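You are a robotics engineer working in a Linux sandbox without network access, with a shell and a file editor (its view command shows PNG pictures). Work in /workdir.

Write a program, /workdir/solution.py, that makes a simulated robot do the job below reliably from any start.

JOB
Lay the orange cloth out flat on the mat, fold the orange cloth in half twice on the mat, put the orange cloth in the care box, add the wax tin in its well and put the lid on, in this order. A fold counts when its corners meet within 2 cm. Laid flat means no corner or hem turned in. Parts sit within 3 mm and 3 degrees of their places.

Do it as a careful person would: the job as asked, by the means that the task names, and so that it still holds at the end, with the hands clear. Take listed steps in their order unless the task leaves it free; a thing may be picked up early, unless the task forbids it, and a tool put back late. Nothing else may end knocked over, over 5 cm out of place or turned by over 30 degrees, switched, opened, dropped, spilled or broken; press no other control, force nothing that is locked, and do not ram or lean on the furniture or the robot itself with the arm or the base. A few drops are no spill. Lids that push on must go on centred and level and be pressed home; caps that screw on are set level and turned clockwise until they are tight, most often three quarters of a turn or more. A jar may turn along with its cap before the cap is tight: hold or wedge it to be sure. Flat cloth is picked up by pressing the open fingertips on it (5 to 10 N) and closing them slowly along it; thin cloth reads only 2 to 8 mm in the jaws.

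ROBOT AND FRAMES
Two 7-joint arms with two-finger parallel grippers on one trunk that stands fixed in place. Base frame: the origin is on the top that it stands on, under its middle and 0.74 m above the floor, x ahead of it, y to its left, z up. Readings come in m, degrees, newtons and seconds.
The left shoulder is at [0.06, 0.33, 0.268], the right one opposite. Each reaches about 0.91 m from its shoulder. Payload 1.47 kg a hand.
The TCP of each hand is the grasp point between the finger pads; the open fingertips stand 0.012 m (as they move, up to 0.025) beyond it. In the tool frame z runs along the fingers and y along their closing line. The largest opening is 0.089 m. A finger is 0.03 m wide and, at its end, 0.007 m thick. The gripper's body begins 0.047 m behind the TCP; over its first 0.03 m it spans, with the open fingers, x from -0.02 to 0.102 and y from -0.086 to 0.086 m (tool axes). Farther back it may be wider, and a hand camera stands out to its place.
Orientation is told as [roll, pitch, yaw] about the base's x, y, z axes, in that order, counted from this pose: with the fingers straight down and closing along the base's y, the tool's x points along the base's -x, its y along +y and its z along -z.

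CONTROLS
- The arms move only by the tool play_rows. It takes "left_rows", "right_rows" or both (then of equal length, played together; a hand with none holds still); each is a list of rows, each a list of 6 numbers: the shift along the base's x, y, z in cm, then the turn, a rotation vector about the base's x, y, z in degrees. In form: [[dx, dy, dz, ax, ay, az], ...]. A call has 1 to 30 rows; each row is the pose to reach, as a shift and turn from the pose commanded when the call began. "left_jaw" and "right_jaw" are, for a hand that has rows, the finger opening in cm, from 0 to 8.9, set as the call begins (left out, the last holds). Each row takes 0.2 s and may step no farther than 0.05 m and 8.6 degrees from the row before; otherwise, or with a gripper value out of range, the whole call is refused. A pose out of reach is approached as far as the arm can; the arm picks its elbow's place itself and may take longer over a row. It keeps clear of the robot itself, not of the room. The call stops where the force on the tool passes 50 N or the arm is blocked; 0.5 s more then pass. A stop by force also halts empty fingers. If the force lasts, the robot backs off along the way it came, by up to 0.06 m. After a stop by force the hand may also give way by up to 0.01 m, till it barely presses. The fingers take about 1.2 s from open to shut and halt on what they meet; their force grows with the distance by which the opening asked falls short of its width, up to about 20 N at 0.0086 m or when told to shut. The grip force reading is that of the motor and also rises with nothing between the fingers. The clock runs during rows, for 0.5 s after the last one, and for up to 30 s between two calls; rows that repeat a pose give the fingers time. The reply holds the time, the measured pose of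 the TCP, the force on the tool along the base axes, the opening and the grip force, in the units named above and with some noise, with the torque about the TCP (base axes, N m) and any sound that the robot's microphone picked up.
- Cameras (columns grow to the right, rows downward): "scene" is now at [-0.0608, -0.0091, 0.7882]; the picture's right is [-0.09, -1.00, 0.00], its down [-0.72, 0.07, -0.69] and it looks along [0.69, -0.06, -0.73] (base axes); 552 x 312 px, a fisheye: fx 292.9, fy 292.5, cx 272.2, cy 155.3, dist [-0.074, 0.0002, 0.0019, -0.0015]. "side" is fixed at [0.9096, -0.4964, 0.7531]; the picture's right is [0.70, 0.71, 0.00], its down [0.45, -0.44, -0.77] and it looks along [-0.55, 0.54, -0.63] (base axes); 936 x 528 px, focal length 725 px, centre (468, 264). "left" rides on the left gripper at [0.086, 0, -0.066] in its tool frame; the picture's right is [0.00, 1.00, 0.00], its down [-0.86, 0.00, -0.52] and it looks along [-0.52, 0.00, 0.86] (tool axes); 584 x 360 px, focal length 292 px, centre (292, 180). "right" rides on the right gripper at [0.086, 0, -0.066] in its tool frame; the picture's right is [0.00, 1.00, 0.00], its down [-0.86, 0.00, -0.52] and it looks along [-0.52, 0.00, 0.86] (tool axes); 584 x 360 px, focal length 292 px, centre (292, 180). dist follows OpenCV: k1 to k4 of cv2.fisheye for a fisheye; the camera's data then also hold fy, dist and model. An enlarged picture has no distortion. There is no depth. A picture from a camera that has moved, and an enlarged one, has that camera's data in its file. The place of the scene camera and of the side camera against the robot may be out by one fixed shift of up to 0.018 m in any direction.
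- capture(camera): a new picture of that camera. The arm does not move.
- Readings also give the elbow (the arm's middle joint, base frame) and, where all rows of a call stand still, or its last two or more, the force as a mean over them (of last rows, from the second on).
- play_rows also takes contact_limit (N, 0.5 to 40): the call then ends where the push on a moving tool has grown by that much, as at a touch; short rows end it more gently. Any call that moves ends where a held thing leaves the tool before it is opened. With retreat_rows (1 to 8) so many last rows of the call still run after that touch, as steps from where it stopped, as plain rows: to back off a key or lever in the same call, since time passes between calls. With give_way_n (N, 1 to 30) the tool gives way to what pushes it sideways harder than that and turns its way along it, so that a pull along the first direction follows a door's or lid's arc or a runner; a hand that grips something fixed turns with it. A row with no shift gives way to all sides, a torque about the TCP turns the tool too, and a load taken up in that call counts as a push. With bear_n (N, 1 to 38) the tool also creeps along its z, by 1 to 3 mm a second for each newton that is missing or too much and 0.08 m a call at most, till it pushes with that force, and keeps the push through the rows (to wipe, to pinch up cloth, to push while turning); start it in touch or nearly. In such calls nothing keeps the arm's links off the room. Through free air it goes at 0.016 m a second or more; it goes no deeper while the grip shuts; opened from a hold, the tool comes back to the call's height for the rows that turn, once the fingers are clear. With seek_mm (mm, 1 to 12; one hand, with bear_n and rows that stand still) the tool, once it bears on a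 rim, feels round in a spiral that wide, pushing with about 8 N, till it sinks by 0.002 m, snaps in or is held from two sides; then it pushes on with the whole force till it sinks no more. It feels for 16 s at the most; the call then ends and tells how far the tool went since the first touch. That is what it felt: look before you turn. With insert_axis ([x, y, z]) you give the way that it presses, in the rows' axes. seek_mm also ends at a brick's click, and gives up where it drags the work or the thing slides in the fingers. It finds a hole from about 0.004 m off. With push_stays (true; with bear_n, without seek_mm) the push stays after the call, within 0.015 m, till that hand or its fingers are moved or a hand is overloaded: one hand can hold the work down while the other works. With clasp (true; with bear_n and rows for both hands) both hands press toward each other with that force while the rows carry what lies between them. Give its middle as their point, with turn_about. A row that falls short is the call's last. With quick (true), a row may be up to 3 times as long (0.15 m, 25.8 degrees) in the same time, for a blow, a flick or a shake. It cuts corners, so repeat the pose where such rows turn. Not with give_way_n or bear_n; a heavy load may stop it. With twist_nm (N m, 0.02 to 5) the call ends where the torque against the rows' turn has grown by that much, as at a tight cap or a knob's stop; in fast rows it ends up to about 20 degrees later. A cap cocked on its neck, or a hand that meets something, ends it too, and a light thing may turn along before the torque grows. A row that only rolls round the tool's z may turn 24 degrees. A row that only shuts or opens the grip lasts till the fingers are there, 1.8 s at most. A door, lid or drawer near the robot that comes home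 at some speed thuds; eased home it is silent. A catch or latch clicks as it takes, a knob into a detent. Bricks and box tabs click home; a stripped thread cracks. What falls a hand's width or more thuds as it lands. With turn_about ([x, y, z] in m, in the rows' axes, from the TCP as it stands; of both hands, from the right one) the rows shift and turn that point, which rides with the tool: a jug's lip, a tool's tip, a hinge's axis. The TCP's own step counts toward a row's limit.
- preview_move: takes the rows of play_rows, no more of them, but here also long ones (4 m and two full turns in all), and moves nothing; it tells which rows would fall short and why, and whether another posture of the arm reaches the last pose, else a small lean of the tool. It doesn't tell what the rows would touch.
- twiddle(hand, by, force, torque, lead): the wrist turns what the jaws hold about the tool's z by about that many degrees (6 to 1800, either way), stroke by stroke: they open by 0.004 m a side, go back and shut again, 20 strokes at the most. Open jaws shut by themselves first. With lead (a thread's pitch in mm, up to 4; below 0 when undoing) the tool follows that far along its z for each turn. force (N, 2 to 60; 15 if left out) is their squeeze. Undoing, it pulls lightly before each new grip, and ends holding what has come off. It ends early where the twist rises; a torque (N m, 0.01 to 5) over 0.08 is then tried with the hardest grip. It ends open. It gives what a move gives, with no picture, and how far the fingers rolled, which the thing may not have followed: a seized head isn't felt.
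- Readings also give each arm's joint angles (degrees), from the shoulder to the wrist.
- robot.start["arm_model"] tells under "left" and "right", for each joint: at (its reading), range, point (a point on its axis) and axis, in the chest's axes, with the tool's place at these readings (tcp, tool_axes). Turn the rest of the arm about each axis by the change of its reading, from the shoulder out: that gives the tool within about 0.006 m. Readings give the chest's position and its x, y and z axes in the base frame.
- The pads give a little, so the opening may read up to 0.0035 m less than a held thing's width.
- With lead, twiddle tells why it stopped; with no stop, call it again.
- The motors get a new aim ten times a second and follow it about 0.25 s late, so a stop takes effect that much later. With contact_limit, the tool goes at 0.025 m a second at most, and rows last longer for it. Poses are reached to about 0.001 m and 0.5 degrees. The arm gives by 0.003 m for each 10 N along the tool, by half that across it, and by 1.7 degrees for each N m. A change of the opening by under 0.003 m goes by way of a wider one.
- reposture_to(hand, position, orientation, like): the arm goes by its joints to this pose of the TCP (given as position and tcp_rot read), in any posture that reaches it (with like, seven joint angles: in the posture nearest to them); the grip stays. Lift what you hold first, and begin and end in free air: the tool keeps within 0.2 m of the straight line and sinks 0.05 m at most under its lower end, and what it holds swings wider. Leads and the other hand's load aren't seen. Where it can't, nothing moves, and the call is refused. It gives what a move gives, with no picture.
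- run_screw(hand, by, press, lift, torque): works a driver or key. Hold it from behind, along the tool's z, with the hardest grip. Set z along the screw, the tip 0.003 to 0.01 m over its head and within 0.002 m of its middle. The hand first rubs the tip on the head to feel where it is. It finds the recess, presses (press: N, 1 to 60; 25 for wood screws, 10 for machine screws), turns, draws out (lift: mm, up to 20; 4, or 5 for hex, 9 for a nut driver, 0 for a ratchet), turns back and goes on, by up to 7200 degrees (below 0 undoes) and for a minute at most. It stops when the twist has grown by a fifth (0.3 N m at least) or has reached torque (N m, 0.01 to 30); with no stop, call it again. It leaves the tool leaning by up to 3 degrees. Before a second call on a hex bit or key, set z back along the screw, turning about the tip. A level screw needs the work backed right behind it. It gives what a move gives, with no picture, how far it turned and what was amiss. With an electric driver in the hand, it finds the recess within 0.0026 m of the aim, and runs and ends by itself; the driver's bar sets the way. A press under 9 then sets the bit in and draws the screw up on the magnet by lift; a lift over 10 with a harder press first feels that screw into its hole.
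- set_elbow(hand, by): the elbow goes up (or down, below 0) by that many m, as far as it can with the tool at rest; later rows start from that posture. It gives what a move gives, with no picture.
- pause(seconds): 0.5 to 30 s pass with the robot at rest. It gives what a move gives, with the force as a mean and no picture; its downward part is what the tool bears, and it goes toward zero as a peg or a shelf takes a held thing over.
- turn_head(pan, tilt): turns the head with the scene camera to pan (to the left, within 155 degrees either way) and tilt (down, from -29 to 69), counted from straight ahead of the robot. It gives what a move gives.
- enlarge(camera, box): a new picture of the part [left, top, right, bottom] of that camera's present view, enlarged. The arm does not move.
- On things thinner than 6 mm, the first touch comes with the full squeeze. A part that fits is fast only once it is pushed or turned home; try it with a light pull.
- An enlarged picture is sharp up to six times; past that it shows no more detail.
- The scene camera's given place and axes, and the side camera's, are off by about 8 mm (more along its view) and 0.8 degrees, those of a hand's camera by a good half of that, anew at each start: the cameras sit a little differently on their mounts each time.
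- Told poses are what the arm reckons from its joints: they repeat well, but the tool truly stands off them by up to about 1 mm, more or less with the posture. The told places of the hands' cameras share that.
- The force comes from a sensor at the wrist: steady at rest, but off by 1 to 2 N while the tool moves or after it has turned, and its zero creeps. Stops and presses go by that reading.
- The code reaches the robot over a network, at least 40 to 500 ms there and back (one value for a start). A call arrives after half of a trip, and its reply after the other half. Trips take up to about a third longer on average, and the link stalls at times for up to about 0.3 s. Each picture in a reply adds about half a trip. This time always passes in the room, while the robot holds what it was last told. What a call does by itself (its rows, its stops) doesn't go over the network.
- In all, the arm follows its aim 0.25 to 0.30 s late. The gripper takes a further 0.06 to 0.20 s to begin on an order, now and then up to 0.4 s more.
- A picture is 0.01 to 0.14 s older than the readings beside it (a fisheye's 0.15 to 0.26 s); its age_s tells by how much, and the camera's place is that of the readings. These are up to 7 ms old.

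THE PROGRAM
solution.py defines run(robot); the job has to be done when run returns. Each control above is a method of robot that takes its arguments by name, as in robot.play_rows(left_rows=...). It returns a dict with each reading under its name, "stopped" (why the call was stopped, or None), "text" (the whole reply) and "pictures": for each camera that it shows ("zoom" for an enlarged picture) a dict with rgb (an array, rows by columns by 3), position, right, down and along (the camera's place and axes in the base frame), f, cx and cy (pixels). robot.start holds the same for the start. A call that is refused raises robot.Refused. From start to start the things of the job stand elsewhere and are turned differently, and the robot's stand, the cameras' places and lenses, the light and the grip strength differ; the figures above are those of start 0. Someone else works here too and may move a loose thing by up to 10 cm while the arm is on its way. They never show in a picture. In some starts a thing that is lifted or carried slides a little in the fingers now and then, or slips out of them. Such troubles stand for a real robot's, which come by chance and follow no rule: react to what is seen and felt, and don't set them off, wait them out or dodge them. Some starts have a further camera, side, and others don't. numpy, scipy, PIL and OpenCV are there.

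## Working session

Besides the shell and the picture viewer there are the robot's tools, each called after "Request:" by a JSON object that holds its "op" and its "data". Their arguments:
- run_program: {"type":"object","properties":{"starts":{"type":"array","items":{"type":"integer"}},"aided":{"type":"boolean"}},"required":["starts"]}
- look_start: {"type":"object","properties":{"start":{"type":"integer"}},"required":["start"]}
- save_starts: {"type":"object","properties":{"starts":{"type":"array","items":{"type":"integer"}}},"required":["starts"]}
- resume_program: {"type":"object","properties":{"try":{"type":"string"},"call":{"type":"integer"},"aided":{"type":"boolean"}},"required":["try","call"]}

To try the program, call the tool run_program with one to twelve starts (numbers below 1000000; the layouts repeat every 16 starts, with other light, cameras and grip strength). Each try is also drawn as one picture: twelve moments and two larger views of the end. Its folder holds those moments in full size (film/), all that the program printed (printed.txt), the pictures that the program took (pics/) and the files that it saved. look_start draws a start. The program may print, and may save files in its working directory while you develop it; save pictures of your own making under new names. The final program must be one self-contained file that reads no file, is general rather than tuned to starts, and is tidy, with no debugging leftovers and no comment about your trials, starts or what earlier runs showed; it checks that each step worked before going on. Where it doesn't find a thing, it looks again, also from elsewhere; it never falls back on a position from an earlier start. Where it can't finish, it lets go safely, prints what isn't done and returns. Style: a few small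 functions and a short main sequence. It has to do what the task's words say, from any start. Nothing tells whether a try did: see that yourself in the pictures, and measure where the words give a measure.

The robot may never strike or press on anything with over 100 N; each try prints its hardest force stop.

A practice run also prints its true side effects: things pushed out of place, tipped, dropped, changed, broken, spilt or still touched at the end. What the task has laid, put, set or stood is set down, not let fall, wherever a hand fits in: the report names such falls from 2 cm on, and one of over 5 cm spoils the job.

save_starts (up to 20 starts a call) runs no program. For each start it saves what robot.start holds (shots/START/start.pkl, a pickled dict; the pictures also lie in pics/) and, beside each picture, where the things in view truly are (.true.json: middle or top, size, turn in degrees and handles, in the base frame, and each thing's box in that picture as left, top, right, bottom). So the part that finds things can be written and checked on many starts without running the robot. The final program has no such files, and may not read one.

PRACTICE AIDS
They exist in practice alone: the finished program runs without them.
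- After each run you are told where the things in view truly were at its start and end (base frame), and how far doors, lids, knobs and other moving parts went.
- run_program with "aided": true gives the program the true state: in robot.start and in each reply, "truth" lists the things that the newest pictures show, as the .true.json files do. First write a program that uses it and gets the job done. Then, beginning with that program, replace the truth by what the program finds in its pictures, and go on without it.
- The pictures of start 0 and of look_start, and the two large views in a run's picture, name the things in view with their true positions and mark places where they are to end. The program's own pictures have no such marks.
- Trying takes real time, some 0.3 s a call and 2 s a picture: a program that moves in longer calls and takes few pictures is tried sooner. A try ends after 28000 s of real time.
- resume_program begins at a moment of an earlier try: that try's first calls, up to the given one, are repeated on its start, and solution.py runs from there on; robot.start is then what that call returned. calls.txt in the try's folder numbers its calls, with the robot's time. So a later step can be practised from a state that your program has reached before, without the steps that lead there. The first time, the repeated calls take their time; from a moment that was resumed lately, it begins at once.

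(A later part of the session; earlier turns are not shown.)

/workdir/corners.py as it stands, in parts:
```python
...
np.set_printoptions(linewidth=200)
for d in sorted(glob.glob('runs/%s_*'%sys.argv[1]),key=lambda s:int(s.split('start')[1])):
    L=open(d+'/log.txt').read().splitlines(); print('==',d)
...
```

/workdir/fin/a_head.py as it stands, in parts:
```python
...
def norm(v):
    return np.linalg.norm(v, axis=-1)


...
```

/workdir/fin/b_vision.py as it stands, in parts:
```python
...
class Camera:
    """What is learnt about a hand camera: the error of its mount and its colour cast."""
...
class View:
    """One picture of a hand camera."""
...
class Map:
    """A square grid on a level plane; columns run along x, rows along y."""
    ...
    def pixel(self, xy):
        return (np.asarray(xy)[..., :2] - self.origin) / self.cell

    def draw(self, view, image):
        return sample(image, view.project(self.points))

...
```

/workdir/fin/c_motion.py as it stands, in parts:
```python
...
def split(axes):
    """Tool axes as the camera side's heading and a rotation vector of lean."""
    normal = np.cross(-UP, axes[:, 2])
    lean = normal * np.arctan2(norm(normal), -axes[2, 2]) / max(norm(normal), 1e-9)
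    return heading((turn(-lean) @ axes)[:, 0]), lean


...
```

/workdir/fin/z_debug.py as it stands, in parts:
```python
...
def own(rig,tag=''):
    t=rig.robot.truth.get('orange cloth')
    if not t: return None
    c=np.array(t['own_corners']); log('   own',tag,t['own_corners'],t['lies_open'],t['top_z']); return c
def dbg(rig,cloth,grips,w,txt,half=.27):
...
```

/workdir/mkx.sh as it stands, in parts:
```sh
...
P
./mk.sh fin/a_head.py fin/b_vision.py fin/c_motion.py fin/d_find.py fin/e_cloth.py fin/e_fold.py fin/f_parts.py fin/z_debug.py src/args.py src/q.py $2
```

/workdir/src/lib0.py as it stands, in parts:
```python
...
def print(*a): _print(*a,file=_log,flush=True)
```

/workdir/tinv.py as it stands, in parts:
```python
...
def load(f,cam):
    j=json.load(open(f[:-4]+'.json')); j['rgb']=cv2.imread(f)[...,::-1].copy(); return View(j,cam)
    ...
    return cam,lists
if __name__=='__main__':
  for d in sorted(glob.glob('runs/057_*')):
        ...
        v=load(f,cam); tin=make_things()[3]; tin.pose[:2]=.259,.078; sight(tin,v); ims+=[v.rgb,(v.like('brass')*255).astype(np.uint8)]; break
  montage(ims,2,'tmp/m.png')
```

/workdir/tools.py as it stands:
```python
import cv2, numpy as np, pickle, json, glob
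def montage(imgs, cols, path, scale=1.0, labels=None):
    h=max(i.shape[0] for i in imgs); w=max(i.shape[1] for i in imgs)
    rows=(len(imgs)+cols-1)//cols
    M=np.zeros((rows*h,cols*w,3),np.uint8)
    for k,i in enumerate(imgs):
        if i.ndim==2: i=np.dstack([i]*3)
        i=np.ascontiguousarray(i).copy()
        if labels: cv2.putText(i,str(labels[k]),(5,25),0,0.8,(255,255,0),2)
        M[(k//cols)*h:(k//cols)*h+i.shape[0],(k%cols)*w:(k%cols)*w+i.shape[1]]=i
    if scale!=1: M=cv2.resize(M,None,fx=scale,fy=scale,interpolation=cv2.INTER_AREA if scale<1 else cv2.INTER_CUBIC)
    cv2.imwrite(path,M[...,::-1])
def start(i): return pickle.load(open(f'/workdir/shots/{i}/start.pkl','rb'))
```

```bash
cd /workdir; for d in $(ls -d runs/060_* | sort -t t -k3 -n); do echo == $d; grep -E "^   (scooped|pinned|arched)|gaps (FOLD|PACKED)" $d/log.txt | sed -E 's/\[\[.*\]\] //; s/ t [0-9.]+ # / #/' | cut -c1-90; done
```

```text
== runs/060_start32
   gaps FOLD1 [290, 298, 9, 12, 288, 296] 0.54 0.016
   pinned [ 0.3691 -0.0648  0.0045] F[-1.6, 2.1, 6.0] o=0.0588 #143
   arched [ 0.37   -0.0553  0.0049] F[-1.3, -1.2, 6.3] o=0.0339 #147
   scooped [ 0.3702 -0.0309  0.0142] F[0.3, -0.2, 0.0] o=0.0036 #150
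   gaps FOLD2 [9, 9, 18, 6, 10, 15] 0.28 0.025
   pinned [0.4201 0.1385 0.0054] F[0.0, 1.3, 6.4] o=0.0588 #173
   arched [0.4106 0.1386 0.0058] F[3.0, 1.0, 6.5] o=0.0336 #177
   scooped [0.392  0.1378 0.0131] F[-4.0, -1.8, 12.0] o=0.0092 #180
   gaps PACKED [8, 14, 20, 10, 15, 11] 0.25 0.025
== runs/060_start35
   gaps FOLD1 [3, 295, 293, 292, 290, 2] 0.54 0.01
   pinned [ 0.3668 -0.0611  0.0039] F[-2.0, 1.3, 6.3] o=0.0583 #129
   arched [ 0.367  -0.0506  0.0042] F[-1.1, -0.6, 5.1] o=0.0336 #133
   scooped [ 0.3672 -0.0255  0.0133] F[0.0, -0.2, -0.1] o=0.0104 #137
   gaps FOLD2 [6, 11, 14, 16, 19, 4] 0.28 0.021
   pinned [0.4209 0.1396 0.0047] F[0.0, 1.2, 6.3] o=0.0587 #160
   arched [0.4105 0.1392 0.0049] F[2.8, 0.5, 6.5] o=0.0348 #164
   scooped [0.393  0.139  0.0096] F[0.5, 0.2, 0.1] o=0.0084 #167
   gaps PACKED [7, 6, 8, 11, 15, 7] 0.27 0.024
== runs/060_start36
   gaps FOLD1 [13, 297, 296, 292, 291, 3] 0.53 0.016
   pinned [0.3721 0.0116 0.0036] F[-1.8, 1.6, 6.0] o=0.0583 #273
   arched [0.373  0.0207 0.0039] F[-0.9, -2.9, 4.8] o=0.0353 #277
   scooped [0.3761 0.0436 0.0166] F[1.8, -0.6, 5.7] o=0.0047 #280
   gaps FOLD2 [5, 8, 17, 5, 12, 13] 0.28 0.023
   pinned [0.4244 0.2192 0.0047] F[-0.1, 0.3, 7.4] o=0.0598 #304
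   arched [0.4138 0.2185 0.0049] F[0.9, 1.0, 6.1] o=0.0353 #308
   scooped [0.3984 0.218  0.0113] F[2.8, 0.4, 4.8] o=0.0097 #311
   gaps PACKED [6, 9, 18, 6, 18, 21] 0.27 0.021
== runs/060_start37
   gaps FOLD1 [7, 297, 294, 294, 291, 5] 0.53 0.016
   pinned [ 0.368  -0.0609  0.0034] F[-1.9, 1.3, 6.6] o=0.0589 #175
   arched [ 0.3687 -0.0505  0.0036] F[-2.0, 0.5, 8.0] o=0.0340 #179
   scooped [ 0.3679 -0.0267  0.0131] F[-0.2, -0.3, 0.3] o=0.0023 #183
   gaps FOLD1 [3, 295, 295, 295, 295, 5] 0.52 0.017
   pinned [ 0.3678 -0.0587  0.0032] F[-1.2, 1.4, 5.4] o=0.0580 #267
   arched [ 0.368  -0.0484  0.0034] F[-0.9, 0.0, 5.9] o=0.0340 #271
   scooped [ 0.3687 -0.0247  0.0131] F[-0.2, -0.4, 1.6] o=0.0023 #275
   gaps FOLD1 [5, 294, 295, 295, 296, 4] 0.52 0.015
   pinned [ 0.3683 -0.0611  0.0034] F[-1.3, 1.2, 4.8] o=0.0583 #360
   arched [ 0.3689 -0.0507  0.0036] F[-1.3, -0.1, 6.8] o=0.0344 #364
   scooped [ 0.3687 -0.0267  0.013 ] F[0.1, -0.6, 0.7] o=0.0023 #368
== runs/060_start38
   gaps FOLD1 [2, 297, 292, 296, 291, 7] 0.53 0.01
   pinned [ 0.3682 -0.0627  0.0037] F[-1.0, 1.6, 5.7] o=0.0584 #124
   arched [ 0.3685 -0.0521  0.0041] F[-1.1, -0.2, 7.0] o=0.0340 #128
   scooped [ 0.3682 -0.0281  0.0135] F[-0.1, -0.2, 0.0] o=0.0023 #132
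== runs/060_start39
   gaps FOLD1 [293, 300, 5, 7, 288, 295] 0.54 0.01
   pinned [ 0.3704 -0.066   0.0042] F[-1.4, 2.6, 6.4] o=0.0589 #187
   arched [ 0.3703 -0.0558  0.0043] F[-1.1, -0.4, 7.1] o=0.0346 #191
   scooped [ 0.3705 -0.0315  0.0138] F[0.1, -0.7, 0.5] o=0.0030 #195
   gaps FOLD1 [295, 299, 3, 5, 293, 297] 0.54 0.008
   pinned [ 0.37   -0.0651  0.004 ] F[-0.9, 1.3, 4.9] o=0.0589 #309
   arched [ 0.3706 -0.0547  0.0042] F[-0.8, -0.6, 5.3] o=0.0346 #313
   scooped [ 0.3711 -0.0303  0.0134] F[0.0, -0.1, 0.5] o=0.0034 #317
   gaps FOLD2 [11, 8, 2, 11, 11, 5] 0.28 0.022
   pinned [0.4236 0.1369 0.0046] F[-0.8, 2.1, 8.1] o=0.0593 #340
   arched [0.413  0.1367 0.005 ] F[1.6, 0.6, 5.2] o=0.0338 #344
   scooped [0.3958 0.1366 0.0089] F[0.2, 0.1, 0.0] o=0.0084 #347
   gaps PACKED [10, 13, 7, 11, 13, 9] 0.27 0.023
== runs/060_start41
   gaps FOLD1 [295, 297, 4, 4, 293, 295] 0.53 0.012
   pinned [0.3746 0.0137 0.0038] F[-1.2, 1.1, 5.0] o=0.0580 #167
   arched [0.3747 0.0245 0.0044] F[-1.2, 0.2, 6.6] o=0.0328 #171
   scooped [0.3743 0.0491 0.0144] F[0.3, -0.2, 0.2] o=0.0132 #175
   gaps FOLD2 [20, 19, 8, 4, 13, 14] 0.27 0.026
   pinned [0.4262 0.2139 0.0047] F[-0.2, 0.4, 6.9] o=0.0592 #199
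   arched [0.4164 0.2141 0.0052] F[2.4, -0.2, 6.9] o=0.0328 #203
   scooped [0.4015 0.2158 0.0129] F[2.4, 4.1, 8.7] o=0.0104 #206
   gaps PACKED [27, 25, 18, 5, 13, 13] 0.28 0.031
== runs/060_start42
   gaps FOLD1 [294, 297, 4, 5, 290, 293] 0.53 0.012
   pinned [0.374  0.0139 0.0034] F[-2.9, 0.5, 5.9] o=0.0584 #246
   arched [0.3749 0.0234 0.0036] F[-0.2, -2.5, 4.6] o=0.0335 #250
   scooped [0.3755 0.0466 0.0154] F[-1.0, -1.9, 4.0] o=0.0056 #253
   gaps FOLD2 [27, 14, 4, 39, 24, 17] 0.27 0.036
   pinned [0.4258 0.2205 0.0045] F[0.2, 0.7, 5.9] o=0.0580 #277
   arched [0.4156 0.2201 0.0045] F[2.0, 0.6, 5.2] o=0.0344 #281
   scooped [0.3986 0.2205 0.0092] F[1.2, 0.9, 2.0] o=0.0108 #284
   gaps PACKED [10, 18, 3, 24, 7, 19] 0.27 0.035
== runs/060_start43
   gaps FOLD1 [293, 295, 6, 2, 294, 296] 0.53 0.01
   pinned [0.3726 0.015  0.0036] F[-1.2, 0.3, 6.3] o=0.0588 #173
   arched [0.373  0.0242 0.004 ] F[-0.2, -2.4, 5.4] o=0.0340 #177
   scooped [0.3738 0.0479 0.0142] F[-0.2, -1.5, 1.5] o=0.0032 #181
   gaps FOLD1 [10, 296, 295, 292, 291, 7] 0.51 0.018
   pinned [0.3748 0.0133 0.0038] F[-1.2, 0.6, 4.5] o=0.0588 #334
   arched [0.3754 0.0227 0.0041] F[-1.2, -2.2, 5.3] o=0.0320 #338
   scooped [0.3753 0.0466 0.014 ] F[0.5, -1.4, 1.7] o=0.0044 #342
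   gaps FOLD2 [14, 18, 18, 4, 24, 26] 0.27 0.022
== runs/060_start44
   gaps FOLD1 [293, 296, 3, 3, 290, 293] 0.53 0.01
   pinned [ 0.3758 -0.0351  0.0041] F[-1.7, 1.7, 7.5] o=0.0588 #185
   arched [ 0.3764 -0.0264  0.0044] F[-0.8, -3.1, 6.2] o=0.0357 #189
   scooped [ 0.3756 -0.0022  0.0141] F[0.0, -0.5, -0.1] o=0.0057 #193
   gaps FOLD2 [4, 5, 6, 2, 9, 9] 0.28 0.021
   pinned [0.4259 0.1669 0.0049] F[0.5, 1.5, 8.9] o=0.0591 #217
   arched [0.4143 0.1659 0.0056] F[3.5, -0.7, 6.2] o=0.0348 #221
   scooped [0.3964 0.1655 0.0101] F[1.0, -0.2, 0.5] o=0.0087 #224
   gaps PACKED [2, 5, 16, 4, 16, 13] 0.26 0.026
== runs/060_start45
   gaps FOLD1 [2, 292, 296, 290, 294, 6] 0.52 0.012
   pinned [0.3722 0.0149 0.0034] F[-0.8, 0.4, 5.6] o=0.0585 #306
   arched [0.3731 0.0246 0.0037] F[-2.1, -1.2, 8.0] o=0.0336 #310
   scooped [0.3729 0.0488 0.0125] F[0.4, -1.1, 0.7] o=0.0045 #314
   gaps FOLD2 [10, 12, 12, 10, 11, 3] 0.28 0.019
   pinned [0.4247 0.2142 0.0045] F[0.6, 0.3, 7.0] o=0.0597 #338
   arched [0.4126 0.2141 0.005 ] F[1.5, 0.0, 4.7] o=0.0336 #342
   scooped [0.3947 0.2142 0.0094] F[1.2, -0.3, 0.5] o=0.0084 #345
   gaps PACKED [6, 12, 10, 10, 14, 12] 0.27 0.021
== runs/060_start47
   gaps FOLD1 [291, 313, 15, 39, 277, 300] 0.52 0.027
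   gaps FOLD1 [293, 295, 6, 9, 291, 293] 0.53 0.013
   pinned [0.3738 0.015  0.0039] F[-1.8, 0.5, 6.3] o=0.0592 #371
   arched [0.3745 0.0251 0.0041] F[-0.7, -2.0, 5.2] o=0.0344 #375
   scooped [0.3744 0.049  0.0146] F[0.3, -2.3, 2.5] o=0.0059 #379
   gaps FOLD2 [4, 12, 4, 12, 5, 13] 0.27 0.021
   pinned [0.4267 0.2157 0.0047] F[0.0, 0.7, 7.0] o=0.0583 #403
   arched [0.4163 0.216  0.0051] F[1.8, -0.1, 5.3] o=0.0344 #407
   scooped [0.3992 0.2158 0.009 ] F[0.7, -0.2, -0.2] o=0.0085 #410
   gaps PACKED [4, 11, 9, 12, 6, 17] 0.26 0.024
```

```bash
cd /workdir; python3 corners.py 060 | grep -vE "FOLD1|scooped \[|hang|down|laid|stroked" | cut -c1-100
```

```text
== runs/060_start32
  shifted   ( 295  211   4) ( 296  209  13) ( 296  -84  13) ( 295  -85   7) max 9 0.53 0.013
  scooped   ( 295  211   4) ( 295  207  13) ( 318  -72  39) ( 323  -72   7) max 32 0.48 0.04
  released  ( 295  211   4) ( 295  208  11) ( 298  211  11) ( 298  190  14) max 23 0.27 0.033
  FOLD2     ( 295  211   4) ( 294  209  10) ( 298  217  10) ( 295  199  13) max 18 0.28 0.025
  scooped   ( 295  211   4) ( 293  209   9) ( 295  216  10) ( 294  198  13) max 18 0.21 0.038
  PACKED    (  68   68   6) (  72   60  10) (  79   62  12) (  60   67  14) max 20 0.25 0.025
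== runs/060_start35
  shifted   ( 297  213   4) ( 297  218   6) ( 292  -77   5) ( 295  -79   4) max 5 0.53 0.009
  scooped   ( 297  213   4) ( 298  216   6) ( 305  -50  37) ( 318  -65  12) max 32 0.47 0.04
  released  ( 297  213   4) ( 297  216   6) ( 298  203   9) ( 292  192   9) max 25 0.28 0.024
  FOLD2     ( 297  213   4) ( 299  216   5) ( 297  203   9) ( 292  199  10) max 19 0.28 0.021
  scooped   ( 297  213   4) ( 298  216   5) ( 293  203   9) ( 289  196   9) max 22 0.21 0.035
  PACKED    (  62   85   6) (  68   80   7) (  62   81  11) (  55   81  13) max 15 0.27 0.024
== runs/060_start36
  shifted   ( 302  288   4) ( 305  290  15) ( 300   -5   8) ( 302   -8   4) max 12 0.52 0.017
  scooped   ( 302  288   5) ( 306  283  15) ( 319   10  32) ( 322   15  20) max 13 0.46 0.039
  released  ( 302  288   4) ( 302  288   8) ( 299  288   9) ( 304  269  24) max 28 0.28 0.036
  FOLD2     ( 302  288   4) ( 302  288   9) ( 298  289  11) ( 304  281  19) max 17 0.28 0.023
  scooped   ( 302  288   4) ( 296  286   9) ( 289  286  12) ( 295  271  19) max 24 0.21 0.039
  PACKED    (  55   79   6) (  59   76   9) (  64   80  11) (  45   77  21) max 21 0.27 0.021
== runs/060_start37
  shifted   ( 295  211   4) ( 299  219   7) ( 298  -77   6) ( 297  -84   4) max 9 0.52 0.018
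  scooped   ( 295  210   4) ( 297  214   9) ( 311  -59  15) ( 305  -61  11) max 7 0.49 0.037
  shifted   ( 295  213   4) ( 298  220   7) ( 294  -75   5) ( 296  -82   4) max 8 0.52 0.019
  scooped   ( 295  213   4) ( 297  215   7) ( 311  -60  15) ( 305  -63  11) max 8 0.47 0.037
  shifted   ( 295  211   4) ( 299  217   6) ( 295  -78   5) ( 296  -84   4) max 7 0.52 0.018
  scooped   ( 295  211   4) ( 299  214   7) ( 312  -60  10) ( 304  -59   8) max 8 0.48 0.036
== runs/060_start38
  shifted   ( 297  210   4) ( 296  215   5) ( 294  -83   9) ( 296  -82   4) max 5 0.53 0.017
  scooped   ( 296  210   4) ( 296  213   6) ( 306  -59  26) ( 303  -58  21) max 6 0.47 0.037
== runs/060_start39
  shifted   ( 296  211   4) ( 295  214   5) ( 295  -83   5) ( 298  -82   4) max 3 0.53 0.017
  scooped   ( 296  211   4) ( 296  207   6) ( 309  -51   7) ( 325  -75   4) max 29 0.48 0.038
  shifted   ( 300  210   4) ( 299  215   5) ( 293  -83   5) ( 295  -85   4) max 5 0.54 0.017
  scooped   ( 300  210   4) ( 300  211   6) ( 312  -63  18) ( 319  -66  19) max 8 0.46 0.034
  released  ( 300  210   4) ( 299  211   6) ( 296  204  21) ( 296  194  15) max 20 0.28 0.035
  FOLD2     ( 300  210   4) ( 299  211   6) ( 296  213  10) ( 295  202  10) max 11 0.28 0.022
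  scooped   ( 300  210   5) ( 290  209   4) ( 280  205  14) ( 280  194  11) max 26 0.22 0.032
  PACKED    (  63   86   6) (  70   82   6) (  72   83  15) (  60   83  15) max 13 0.27 0.023
== runs/060_start41
  shifted   ( 301  285   4) ( 302  293   8) ( 301   -3   8) ( 304  -10   4) max 9 0.52 0.02
  scooped   ( 301  285   4) ( 302  292   8) ( 321   22  39) ( 333    7  27) max 23 0.46 0.039
  released  ( 301  285   4) ( 302  292   7) ( 301  272   7) ( 303  266  11) max 26 0.27 0.027
  FOLD2     ( 301  285   4) ( 302  292   7) ( 300  272   7) ( 303  273  10) max 20 0.27 0.026
  scooped   ( 301  285   4) ( 303  292   7) ( 299  272   7) ( 304  274   9) max 20 0.21 0.04
  PACKED    (  75   67   6) (  90   57   8) (  63   62   9) (  66   60  13) max 27 0.28 0.031
== runs/060_start42
  shifted   ( 303  287   6) ( 303  291   7) ( 299   -3   9) ( 307   -7   7) max 9 0.51 0.016
  scooped   ( 303  287   6) ( 303  283   7) ( 338    0  11) ( 339    6  11) max 6 0.46 0.047
  released  ( 302  288   6) ( 302  285   7) ( 313  254  45) ( 309  238  10) max 53 0.26 0.048
  FOLD2     ( 302  288   4) ( 302  285   6) ( 304  301  10) ( 300  262  11) max 39 0.27 0.036
  scooped   ( 302  288   5) ( 296  282   5) ( 294  297  10) ( 293  262  11) max 35 0.22 0.042
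  PACKED    (  68   83   6) (  66   81   8) (  84   78  12) (  60   81  12) max 24 0.27 0.035
== runs/060_start43
  shifted   ( 301  287   4) ( 301  292   8) ( 299   -3   5) ( 301   -9   4) max 6 0.52 0.019
  scooped   ( 301  287   4) ( 300  286   8) ( 323    6  14) ( 316    6  13) max 7 0.47 0.036
  shifted   ( 308  286   6) ( 304  294   9) ( 302    0  10) ( 301   -9   4) max 11 0.5 0.021
  scooped   ( 308  286   7) ( 303  289  10) ( 332   25  51) ( 332    2  13) max 44 0.45 0.051
  released  ( 306  288   4) ( 305  314   6) ( 304  311   8) ( 299  293  19) max 26 0.27 0.025
  FOLD2     ( 306  288   4) ( 305  314   6) ( 302  311   7) ( 297  300  14) max 26 0.27 0.022
== runs/060_start44
  shifted   ( 300  237   8) ( 299  241  10) ( 300  -54   5) ( 303  -56   4) max 5 0.52 0.011
  scooped   ( 300  237   8) ( 300  236  10) ( 316  -35  20) ( 320  -33  19) max 5 0.46 0.03
  released  ( 300  237   6) ( 299  236   7) ( 299  231  10) ( 299  222  13) max 17 0.27 0.024
  FOLD2     ( 300  237   5) ( 299  238   7) ( 300  236  10) ( 298  230  11) max 9 0.28 0.021
  scooped   ( 299  237   6) ( 285  232   4) ( 280  225   9) ( 278  214   9) max 31 0.22 0.034
  PACKED    (  58   89   8) (  61   87   9) (  61   86  11) (  45   87  11) max 16 0.26 0.026
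== runs/060_start45
  shifted   ( 301  289   7) ( 304  292   8) ( 299   -2   5) ( 301   -7   4) max 5 0.51 0.016
  scooped   ( 304  283  17) ( 307  285  17) ( 322    9   9) ( 317    7   8) max 5 0.46 0.036
  released  ( 302  288  10) ( 305  289  10) ( 303  284  23) ( 298  273  11) max 17 0.28 0.028
  FOLD2     ( 301  289   6) ( 304  288   7) ( 302  288  17) ( 298  280  13) max 12 0.28 0.019
  scooped   ( 300  289   5) ( 298  287   6) ( 294  288  15) ( 292  280  12) max 14 0.21 0.038
  PACKED    (  72   84   8) (  81   76   9) (  77   76  18) (  72   79  17) max 14 0.27 0.021
== runs/060_start47
  shifted   ( 301  285   4) ( 303  294   7) ( 299   -2  11) ( 303   -8   4) max 10 0.52 0.02
  scooped   ( 301  285   4) ( 301  288   8) ( 320   10  22) ( 323   16  11) max 13 0.45 0.035
  released  ( 301  285   4) ( 301  289   7) ( 299  286   8) ( 304  278  18) max 16 0.27 0.022
  FOLD2     ( 301  285   4) ( 301  289   6) ( 298  287   7) ( 304  285  17) max 13 0.27 0.021
  scooped   ( 301  285   4) ( 291  287   6) ( 286  284   6) ( 290  281  16) max 17 0.22 0.035
  PACKED    (  71   86   6) (  78   81  10) (  75   83  10) (  74   77  20) max 17 0.26 0.024
```

```bash
cd /workdir; cat > kp.py <<'P'
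import sys,json,glob,re,pickle
def log(*a): print(*a)
exec(''.join(open('fin/%s.py'%n).read() for n in ('a_head','b_vision','c_motion','d_find','e_cloth','e_fold')))
np.set_printoptions(precision=4,suppress=True,linewidth=200)
from tools import montage
def kept(runs,tags):
    for r in runs:
      for d in sorted(glob.glob('runs/%s_*'%r),key=lambda s:int(s.split('start')[1])):
        for f in sorted(glob.glob(d+'/keep_*.pkl')):
            k=pickle.load(open(f,'rb'))
            if k['tag'] not in tags: continue
            cam=Camera(); cam.mount=k['mount']; cam.greens=list(k['greens'])*5
            c=np.array(k['truth']['own_corners']); D=np.sort(norm(c[:,None]-c)[np.triu_indices(4,1)])
            yield d.split('start')[1]+':'+f[-6:-4]+k['tag'][0]+k['tag'][-1],View(k['zoom'],cam),View(k['view'],cam),np.array(k['xy']),c,1000*(D[1] if k['tag']=='FOLD1' else D[-1])
if __name__=='__main__':
    ims=[]
    for name,z,v,xy,c,gap in kept(sys.argv[1].split(','),sys.argv[2].split(',')):
        g=Map(xy,.115,.0006,.008); im=np.ascontiguousarray(g.draw(z,z.rgb)[::-1,::-1].transpose(1,0,2))
        for p in c: cv2.circle(im,tuple((g.size-1-g.pixel(p)[::-1]).round().astype(int).tolist()),1,(0,255,255),1)
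        cv2.putText(im,'%s %.0f'%(name,gap),(5,375),0,.7,(255,255,0),2); ims.append(im)
    montage(ims,5,'tmp/m.png')
P
python3 kp.py 060 FOLD2,PACKED
```

```text
(no output)
```

View /workdir/tmp/m.png

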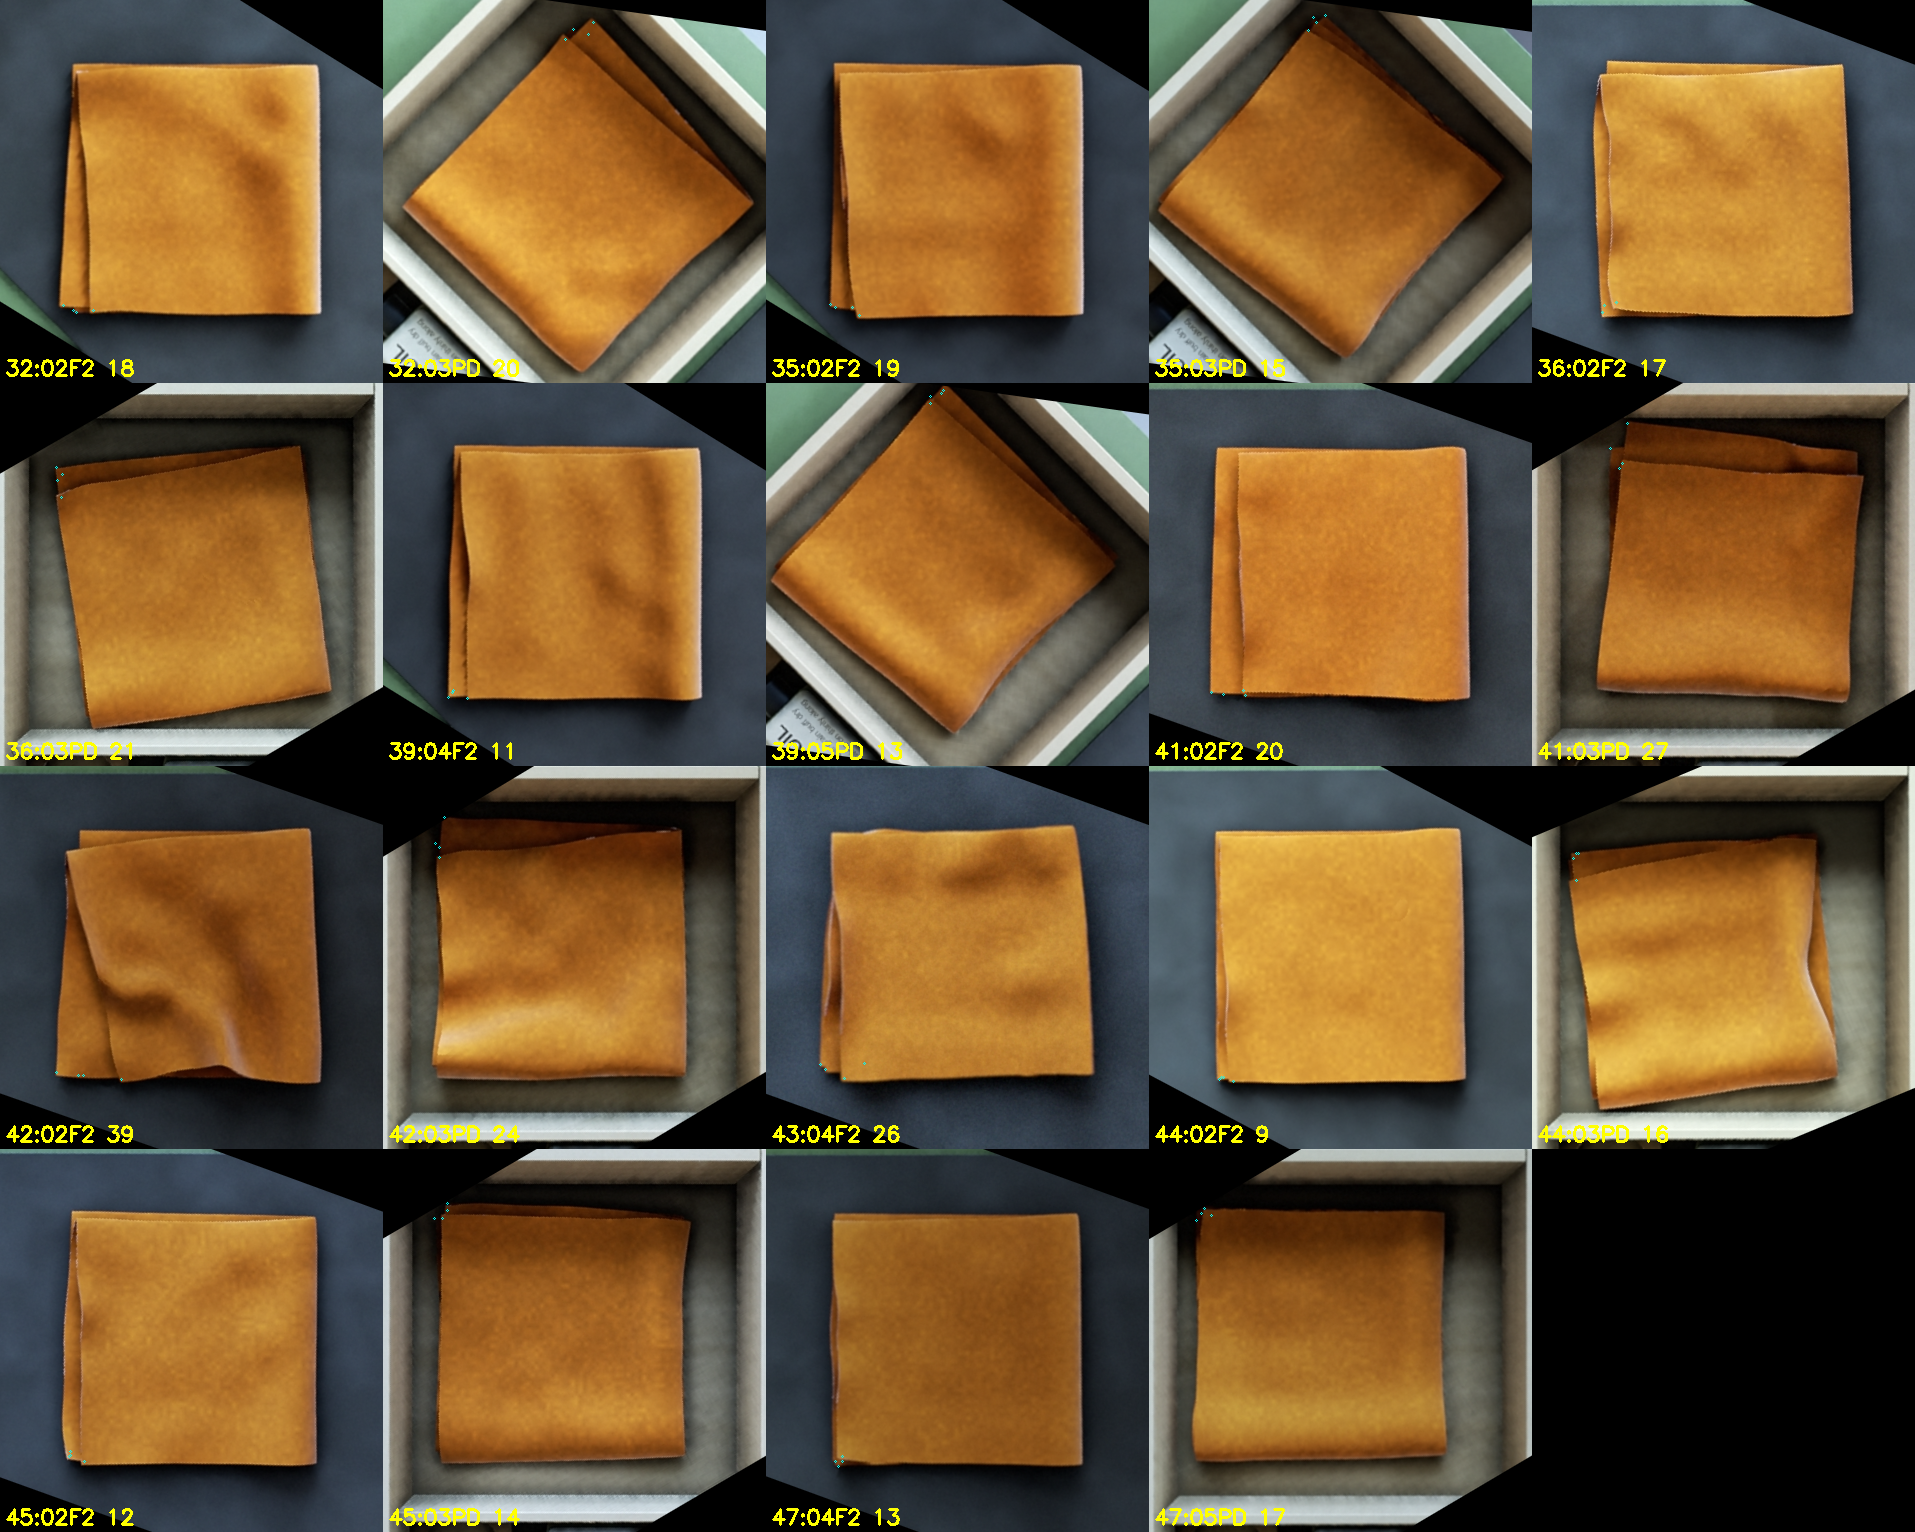

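```bash
cd /workdir; for s in 35 36 38 41 44; do echo == $s; sed -n '/DONE stow\|FAILED stow/,/DONE put_tin\|FAILED put_tin/p' runs/060_start$s/log.txt | grep -vE "sight|found care|^  File|^    (raise|try|return|flat|\^)|^$" | cut -c1-210 | head -32; done
```

```text
== 35
DONE stow_cloth 386.8
   found wax tin [ -0.0013  -0.0027 113.1634]
   tin plan right (np.float64(81.4994932699934), array([ 0., -0.,  0.])) False
   last look [0.0002 0.0017] [ -0.001   -0.001  108.9837]
   took [ 0.101  -0.0554  0.0162] F[0.1, -0.2, 0.2] o=0.0445 t 411.9 # 192
      true {'centre': [0.101, -0.054, 0.016], 'size': [0.046, 0.046, 0.032], 'yaw': -109.0, 'tilt': 0, 'foot_top_z': [0.0, 0.032]} 
   STOP #194 414.9 stopped in row 9 (right hand): the held thing left the tool; the commanded pose is now the measured one
   carried [ 0.239  -0.0174  0.0318] F[0.0, 0.0, -0.4] o=0.0000 t 414.9 # 194
      true {'centre': [0.161, -0.038, 0.016], 'size': [0.046, 0.046, 0.032], 'yaw': -125.0, 'tilt': 0, 'foot_top_z': [0.0, 0.032]} 
TROUBLE put_tin 414.9 the wax tin did not stay in the hand
   found wax tin [ -0.0012  -0.0024 124.766 ]
   tin plan right (np.float64(70.98486266241508), array([ 0., -0.,  0.])) False
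   last look [0.0004 0.0009] [ -0.0008  -0.0015 125.0553]
   took [ 0.1605 -0.0392  0.0157] F[0.1, -0.2, 0.0] o=0.0441 t 451.9 # 214
      true {'centre': [0.161, -0.038, 0.016], 'size': [0.046, 0.046, 0.032], 'yaw': -125.0, 'tilt': 0, 'foot_top_z': [0.0, 0.032]} 
   carried [0.3627 0.018  0.0323] F[0.1, 0.1, -1.1] o=0.0441 t 455.6 # 216
      true {'centre': [0.364, 0.018, 0.033], 'size': [0.046, 0.046, 0.032], 'yaw': -147.0, 'tilt': 1, 'foot_top_z': [0.016, 0.049]} 
   STOP #219 458.9 stopped in row 4 (right hand): the force on the tool changed by as much as was asked; the commanded pose now lies on the row's lin
   found wax tin [ -0.0009   0.0006 168.6413]
   tin plan left (np.float64(-45.86887632936342), array([ 0., -0.,  0.])) True
   last look [-0.0013  0.0004] [ -0.0022   0.001  148.6616]
   took [0.3611 0.0192 0.025 ] F[0.2, 0.1, 0.0] o=0.0448 t 482.6 # 232
      true {'centre': [0.362, 0.018, 0.019], 'size': [0.046, 0.046, 0.032], 'yaw': -147.0, 'tilt': 0, 'foot_top_z': [0.003, 0.035]} 
   STOP #234 487.5 stopped in row 18 (left hand): the held thing left the tool; the commanded pose is now the measured one
   carried [0.5541 0.2721 0.0944] F[-0.3, 0.3, -0.3] o=0.0000 t 487.5 # 234
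      true {'centre': [0.506, 0.207, 0.019], 'size': [0.046, 0.046, 0.032], 'yaw': -149.0, 'tilt': 0, 'foot_top_z': [0.003, 0.035]} 
TROUBLE put_tin 487.5 the wax tin did not stay in the hand
   found wax tin [ -0.0002  -0.0001 165.3588]
   tin plan left (np.float64(-15.43990279675697), array([ 0., -0.,  0.])) True
   last look [-0.0016  0.0008] [ -0.0018   0.0007 139.8239]
   STOP #257 528.8 stopped in row 3 (left hand): the force on the tool changed by as much as was asked; the commanded pose now lies on the row's line
   took [0.5048 0.2079 0.0552] F[-0.7, -0.9, 1.5] o=0.0756 t 528.8 # 257
== 36
DONE stow_cloth 771.6
   found wax tin [  0.001    0.0019 -93.5714]
   tin plan right (np.float64(78.07131564818687), array([-0.0854,  0.018 ,  0.    ])) False
   last look [-0.0008 -0.0012] [  0.0002   0.0006 -96.1733]
   took [ 0.108  -0.0993  0.0164] F[-0.1, 0.2, 0.0] o=0.0454 t 793.4 # 336
      true {'centre': [0.108, -0.1, 0.016], 'size': [0.046, 0.046, 0.032], 'yaw': 55.0, 'tilt': 0, 'foot_top_z': [0.0, 0.032]} 
   carried [0.266  0.1257 0.0325] F[0.3, -0.2, -0.6] o=0.0454 t 796.9 # 338
      true {'centre': [0.265, 0.126, 0.032], 'size': [0.046, 0.046, 0.032], 'yaw': 43.0, 'tilt': 0, 'foot_top_z': [0.016, 0.048]} 
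   STOP #341 799.9 stopped in row 5 (right hand): the force on the tool changed by as much as was asked; the commanded pose now lies on the row's lin
   found wax tin [ -0.002    0.0003 -73.7509]
   tin plan left (np.float64(-45.248329077411704), array([ 0.1239,  0.1229, -0.    ])) True
   last look [-0.0013  0.001 ] [ -0.0034   0.0012 -48.1996]
   took [0.2619 0.1261 0.0231] F[0.2, 0.0, 0.1] o=0.0000 t 824.4 # 355
      true {'centre': [0.189, 0.068, 0.019], 'size': [0.046, 0.046, 0.032], 'yaw': 39.0, 'tilt': 0, 'foot_top_z': [0.003, 0.035]} 
TROUBLE put_tin 824.4 the wax tin was not caught
   found wax tin [ -0.0016   0.0001 -19.982 ]
   tin plan left (np.float64(-64.04900369932209), array([ 0.1569,  0.0764, -0.    ])) True
   last look [-0.0002  0.0005] [ -0.0018   0.0007 -27.839 ]
   took [0.1878 0.0685 0.0249] F[0.0, 0.1, 0.3] o=0.0443 t 869.4 # 382
      true {'centre': [0.188, 0.067, 0.019], 'size': [0.046, 0.046, 0.032], 'yaw': 39.0, 'tilt': 0, 'foot_top_z': [0.003, 0.035]} 
   carried [0.2312 0.5627 0.0963] F[0.3, 0.1, -0.2] o=0.0443 t 875.1 # 384
      true {'centre': [0.232, 0.565, 0.091], 'size': [0.046, 0.046, 0.032], 'yaw': 104.0, 'tilt': 20, 'foot_top_z': [0.066, 0.115]} 
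   tin down 0.0018 [0.2321 0.5628 0.0371] F[-0.9, -0.4, 2.8] o=0.0443 t 878.6 # 387
      true {'centre': [0.234, 0.565, 0.032], 'size': [0.046, 0.046, 0.032], 'yaw': 104.0, 'tilt': 20, 'foot_top_z': [0.007, 0.056]} in box [-0.0073 -0.0013] yaw 14.0
      true {'centre': [0.232, 0.571, 0.021], 'size': [0.046, 0.046, 0.032], 'yaw': 107.0, 'tilt': 0, 'foot_top_z': [0.005, 0.037]} in box [-0.0013  0.0007] yaw 17.0
   rub 0 -0.0010 [-2.3 -2.6 10.6]
      true {'centre': [0.232, 0.572, 0.021], 'size': [0.046, 0.046, 0.032], 'yaw': 107.0, 'tilt': 0, 'foot_top_z': [0.005, 0.037]} in box [-0.0003  0.0007] yaw 17.0
DONE put_tin 893.1
== 38
FAILED stow_cloth Traceback (most recent call last):
<run_path>.Trouble: the cloth did not come to lie flat
The above exception was the direct cause of the following exception:
Traceback (most recent call last):
<run_path>.Trouble: the cloth did not come to lie flat
   found wax tin [  0.0006   0.0002 111.0217]
   tin plan left (np.float64(9.19986645114935), array([-0.0419,  0.2584,  0.    ])) True
   last look [-0.0001  0.    ] [  0.0005   0.0002 143.0528]
   took [0.247  0.36   0.0209] F[0.1, 0.2, -0.1] o=0.0000 t 1093.0 # 518
      true {'centre': [0.301, 0.389, 0.016], 'size': [0.046, 0.046, 0.032], 'yaw': -137.0, 'tilt': 0, 'foot_top_z': [0.0, 0.032]} 
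TROUBLE put_tin 1093.0 the wax tin was not caught
   found wax tin [ 0.0002 -0.0004 88.46  ]
   tin plan left (np.float64(13.667319963040041), array([-0.0206,  0.0848,  0.    ])) True
   last look [ 0.0003 -0.0001] [ 0.0005 -0.0005 85.7186]
   took [0.3014 0.3882 0.023 ] F[-0.2, 0.2, 0.2] o=0.0455 t 1116.1 # 535
      true {'centre': [0.301, 0.388, 0.016], 'size': [0.046, 0.046, 0.032], 'yaw': -137.0, 'tilt': 0, 'foot_top_z': [0.0, 0.032]} 
   carried [0.6332 0.3753 0.0966] F[-0.6, 0.4, -0.8] o=0.0449 t 1119.5 # 537
      true {'centre': [0.634, 0.377, 0.09], 'size': [0.046, 0.046, 0.032], 'yaw': 155.0, 'tilt': 20, 'foot_top_z': [0.065, 0.115]} 
   tin down 0.0017 [0.6335 0.3753 0.0372] F[-0.5, 0.1, 2.6] o=0.0449 t 1122.7 # 540
      true {'centre': [0.635, 0.377, 0.031], 'size': [0.046, 0.046, 0.032], 'yaw': 154.0, 'tilt': 20, 'foot_top_z': [0.006, 0.055]} in box [-0.0065 -0.0001] yaw 109.0
      true {'centre': [0.64, 0.38, 0.021], 'size': [0.046, 0.046, 0.032], 'yaw': 146.0, 'tilt': 0, 'foot_top_z': [0.005, 0.037]} in box [-0.0008 -0.0015] yaw 101.0
   rub 0 -0.0011 [-1.6  0.1  4.7]
      true {'centre': [0.64, 0.38, 0.021], 'size': [0.046, 0.046, 0.032], 'yaw': 146.0, 'tilt': 0, 'foot_top_z': [0.005, 0.037]} in box [-0.0008 -0.0015] yaw 101.0
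DONE put_tin 1134.7
== 41
DONE stow_cloth 465.0
   found wax tin [ 0.0025 -0.0008 41.1844]
   tin plan right (np.float64(66.74798989644694), array([-0.0802,  0.0345,  0.    ])) False
   last look [-0.0008  0.0002] [ 0.0017 -0.0006 65.7613]
   took [ 0.154  -0.1072  0.0159] F[-0.2, -0.1, 0.1] o=0.0452 t 483.7 # 231
      true {'centre': [0.154, -0.107, 0.016], 'size': [0.046, 0.046, 0.032], 'yaw': -87.0, 'tilt': 0, 'foot_top_z': [0.0, 0.032]} 
   carried [0.267  0.1255 0.033 ] F[0.0, 0.1, -0.4] o=0.0452 t 487.0 # 233
      true {'centre': [0.267, 0.125, 0.033], 'size': [0.046, 0.046, 0.032], 'yaw': -92.0, 'tilt': 0, 'foot_top_z': [0.017, 0.049]} 
   STOP #236 489.6 stopped in row 4 (right hand): the force on the tool changed by as much as was asked; the commanded pose now lies on the row's lin
   found wax tin [-0.0008  0.001  90.8104]
   tin plan left (np.float64(-44.83487947656278), array([ 0.1231,  0.1238, -0.    ])) True
   last look [-0.0011  0.0006] [-0.002   0.0016 93.7206]
   took [0.2637 0.1264 0.0233] F[0.0, 0.2, 0.2] o=0.0000 t 510.4 # 249
      true {'centre': [0.204, 0.087, 0.019], 'size': [0.046, 0.046, 0.032], 'yaw': -86.0, 'tilt': 0, 'foot_top_z': [0.003, 0.035]} 
TROUBLE put_tin 510.4 the wax tin was not caught
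   found wax tin [ 0.0001  0.0008 94.5477]
   tin plan left (np.float64(-59.248723864598034), array([ 0.15  ,  0.0892, -0.    ])) True
   last look [-0.0009  0.0007] [ -0.0008   0.0014 141.816 ]
   took [0.2036 0.0886 0.0253] F[-0.1, -0.1, 0.4] o=0.0456 t 533.4 # 266
      true {'centre': [0.205, 0.087, 0.019], 'size': [0.046, 0.046, 0.032], 'yaw': -86.0, 'tilt': 0, 'foot_top_z': [0.003, 0.035]} 
   carried [0.2344 0.5629 0.0965] F[1.7, -0.3, -0.6] o=0.0452 t 539.3 # 268
      true {'centre': [0.236, 0.565, 0.09], 'size': [0.046, 0.046, 0.032], 'yaw': -21.0, 'tilt': 20, 'foot_top_z': [0.065, 0.116]} 
   STOP #271 543.6 stopped in row 5 (left hand): the force on the tool changed by as much as was asked; the commanded pose now lies on the row's line
   tin down 0.0014 [0.2333 0.5646 0.0368] F[0.0, 0.3, 0.7] o=0.0452 t 543.6 # 271
      true {'centre': [0.235, 0.567, 0.031], 'size': [0.046, 0.046, 0.032], 'yaw': -21.0, 'tilt': 20, 'foot_top_z': [0.005, 0.056]} in box [-0.0053 -0.0023] yaw -111.0
      true {'centre': [0.231, 0.573, 0.021], 'size': [0.046, 0.046, 0.032], 'yaw': -16.0, 'tilt': 0, 'foot_top_z': [0.005, 0.037]} in box [0.0007 0.0017] yaw -106.0
   rub 0 -0.0008 [-1.7 -3.1 10.6]
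      true {'centre': [0.231, 0.573, 0.021], 'size': [0.046, 0.046, 0.032], 'yaw': -16.0, 'tilt': 0, 'foot_top_z': [0.005, 0.037]} in box [0.0007 0.0017] yaw -106.0
DONE put_tin 556.5
== 44
DONE stow_cloth 494.5
   found wax tin [  0.0021   0.0015 -80.3202]
   tin plan right (np.float64(72.82283214841867), array([-0.1667,  0.0515,  0.    ])) False
   last look [ 0.0001 -0.0003] [  0.0022   0.0012 -84.6305]
   took [ 0.1202 -0.1324  0.0145] F[-0.1, 0.2, 0.2] o=0.0000 t 512.5 # 249
      true {'centre': [0.186, -0.187, 0.016], 'size': [0.046, 0.046, 0.032], 'yaw': 67.0, 'tilt': 0, 'foot_top_z': [0.0, 0.032]} 
TROUBLE put_tin 512.5 the wax tin was not caught
   found wax tin [  0.0017   0.0008 -41.586 ]
   tin plan right (np.float64(48.407378118576446), array([-0.1958,  0.1738,  0.    ])) False
   last look [-0.0002 -0.001 ] [  0.0015  -0.0002 -92.2343]
   took [ 0.1882 -0.1876  0.0163] F[-0.1, 0.3, 0.2] o=0.0444 t 540.5 # 269
      true {'centre': [0.187, -0.188, 0.016], 'size': [0.046, 0.046, 0.032], 'yaw': 66.0, 'tilt': 0, 'foot_top_z': [0.0, 0.032]} 
   carried [0.264  0.0791 0.0325] F[0.0, -0.1, -0.7] o=0.0444 t 543.9 # 271
      true {'centre': [0.263, 0.078, 0.032], 'size': [0.046, 0.046, 0.032], 'yaw': 81.0, 'tilt': 0, 'foot_top_z': [0.016, 0.048]} 
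   STOP #274 546.3 stopped in row 4 (right hand): the force on the tool changed by as much as was asked; the commanded pose now lies on the row's lin
   found wax tin [  0.0015   0.001  -62.3338]
   tin plan left (np.float64(-50.9481309544123), array([ 0.2033,  0.1649, -0.    ])) True
   last look [-0.0007  0.0017] [  0.0008   0.0027 -12.7983]
   took [0.2639 0.0791 0.025 ] F[-0.2, 0.2, 0.1] o=0.0447 t 567.5 # 288
      true {'centre': [0.265, 0.078, 0.019], 'size': [0.046, 0.046, 0.032], 'yaw': 81.0, 'tilt': 0, 'foot_top_z': [0.003, 0.035]} 
   STOP #290 569.9 stopped in row 8 (left hand): the held thing left the tool; the commanded pose is now the measured one
   carried [0.2676 0.2015 0.0461] F[0.0, 0.3, 0.0] o=0.0000 t 569.9 # 290
      true {'centre': [0.266, 0.111, 0.019], 'size': [0.046, 0.046, 0.032], 'yaw': 84.0, 'tilt': 0, 'foot_top_z': [0.003, 0.035]} 
TROUBLE put_tin 569.9 the wax tin did not stay in the hand
   found wax tin [  0.0011   0.0011 -78.9488]
   tin plan left (np.float64(-46.46722013826402), array([ 0.1898,  0.1803, -0.    ])) True
   last look [-0.001   0.0014] [   0.        0.0025 -102.8498]
   took [0.2665 0.114  0.0249] F[0.1, -0.2, 0.6] o=0.0447 t 590.5 # 305
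      true {'centre': [0.268, 0.113, 0.019], 'size': [0.046, 0.046, 0.032], 'yaw': 85.0, 'tilt': 0, 'foot_top_z': [0.003, 0.035]} 
   carried [0.2326 0.5155 0.0962] F[-0.6, -0.1, -0.5] o=0.0447 t 595.4 # 307
      true {'centre': [0.234, 0.517, 0.09], 'size': [0.046, 0.046, 0.032], 'yaw': 133.0, 'tilt': 20, 'foot_top_z': [0.064, 0.116]} 
   STOP #310 598.6 stopped in row 5 (left hand): the force on the tool changed by as much as was asked; the commanded pose now lies on the row's line
```

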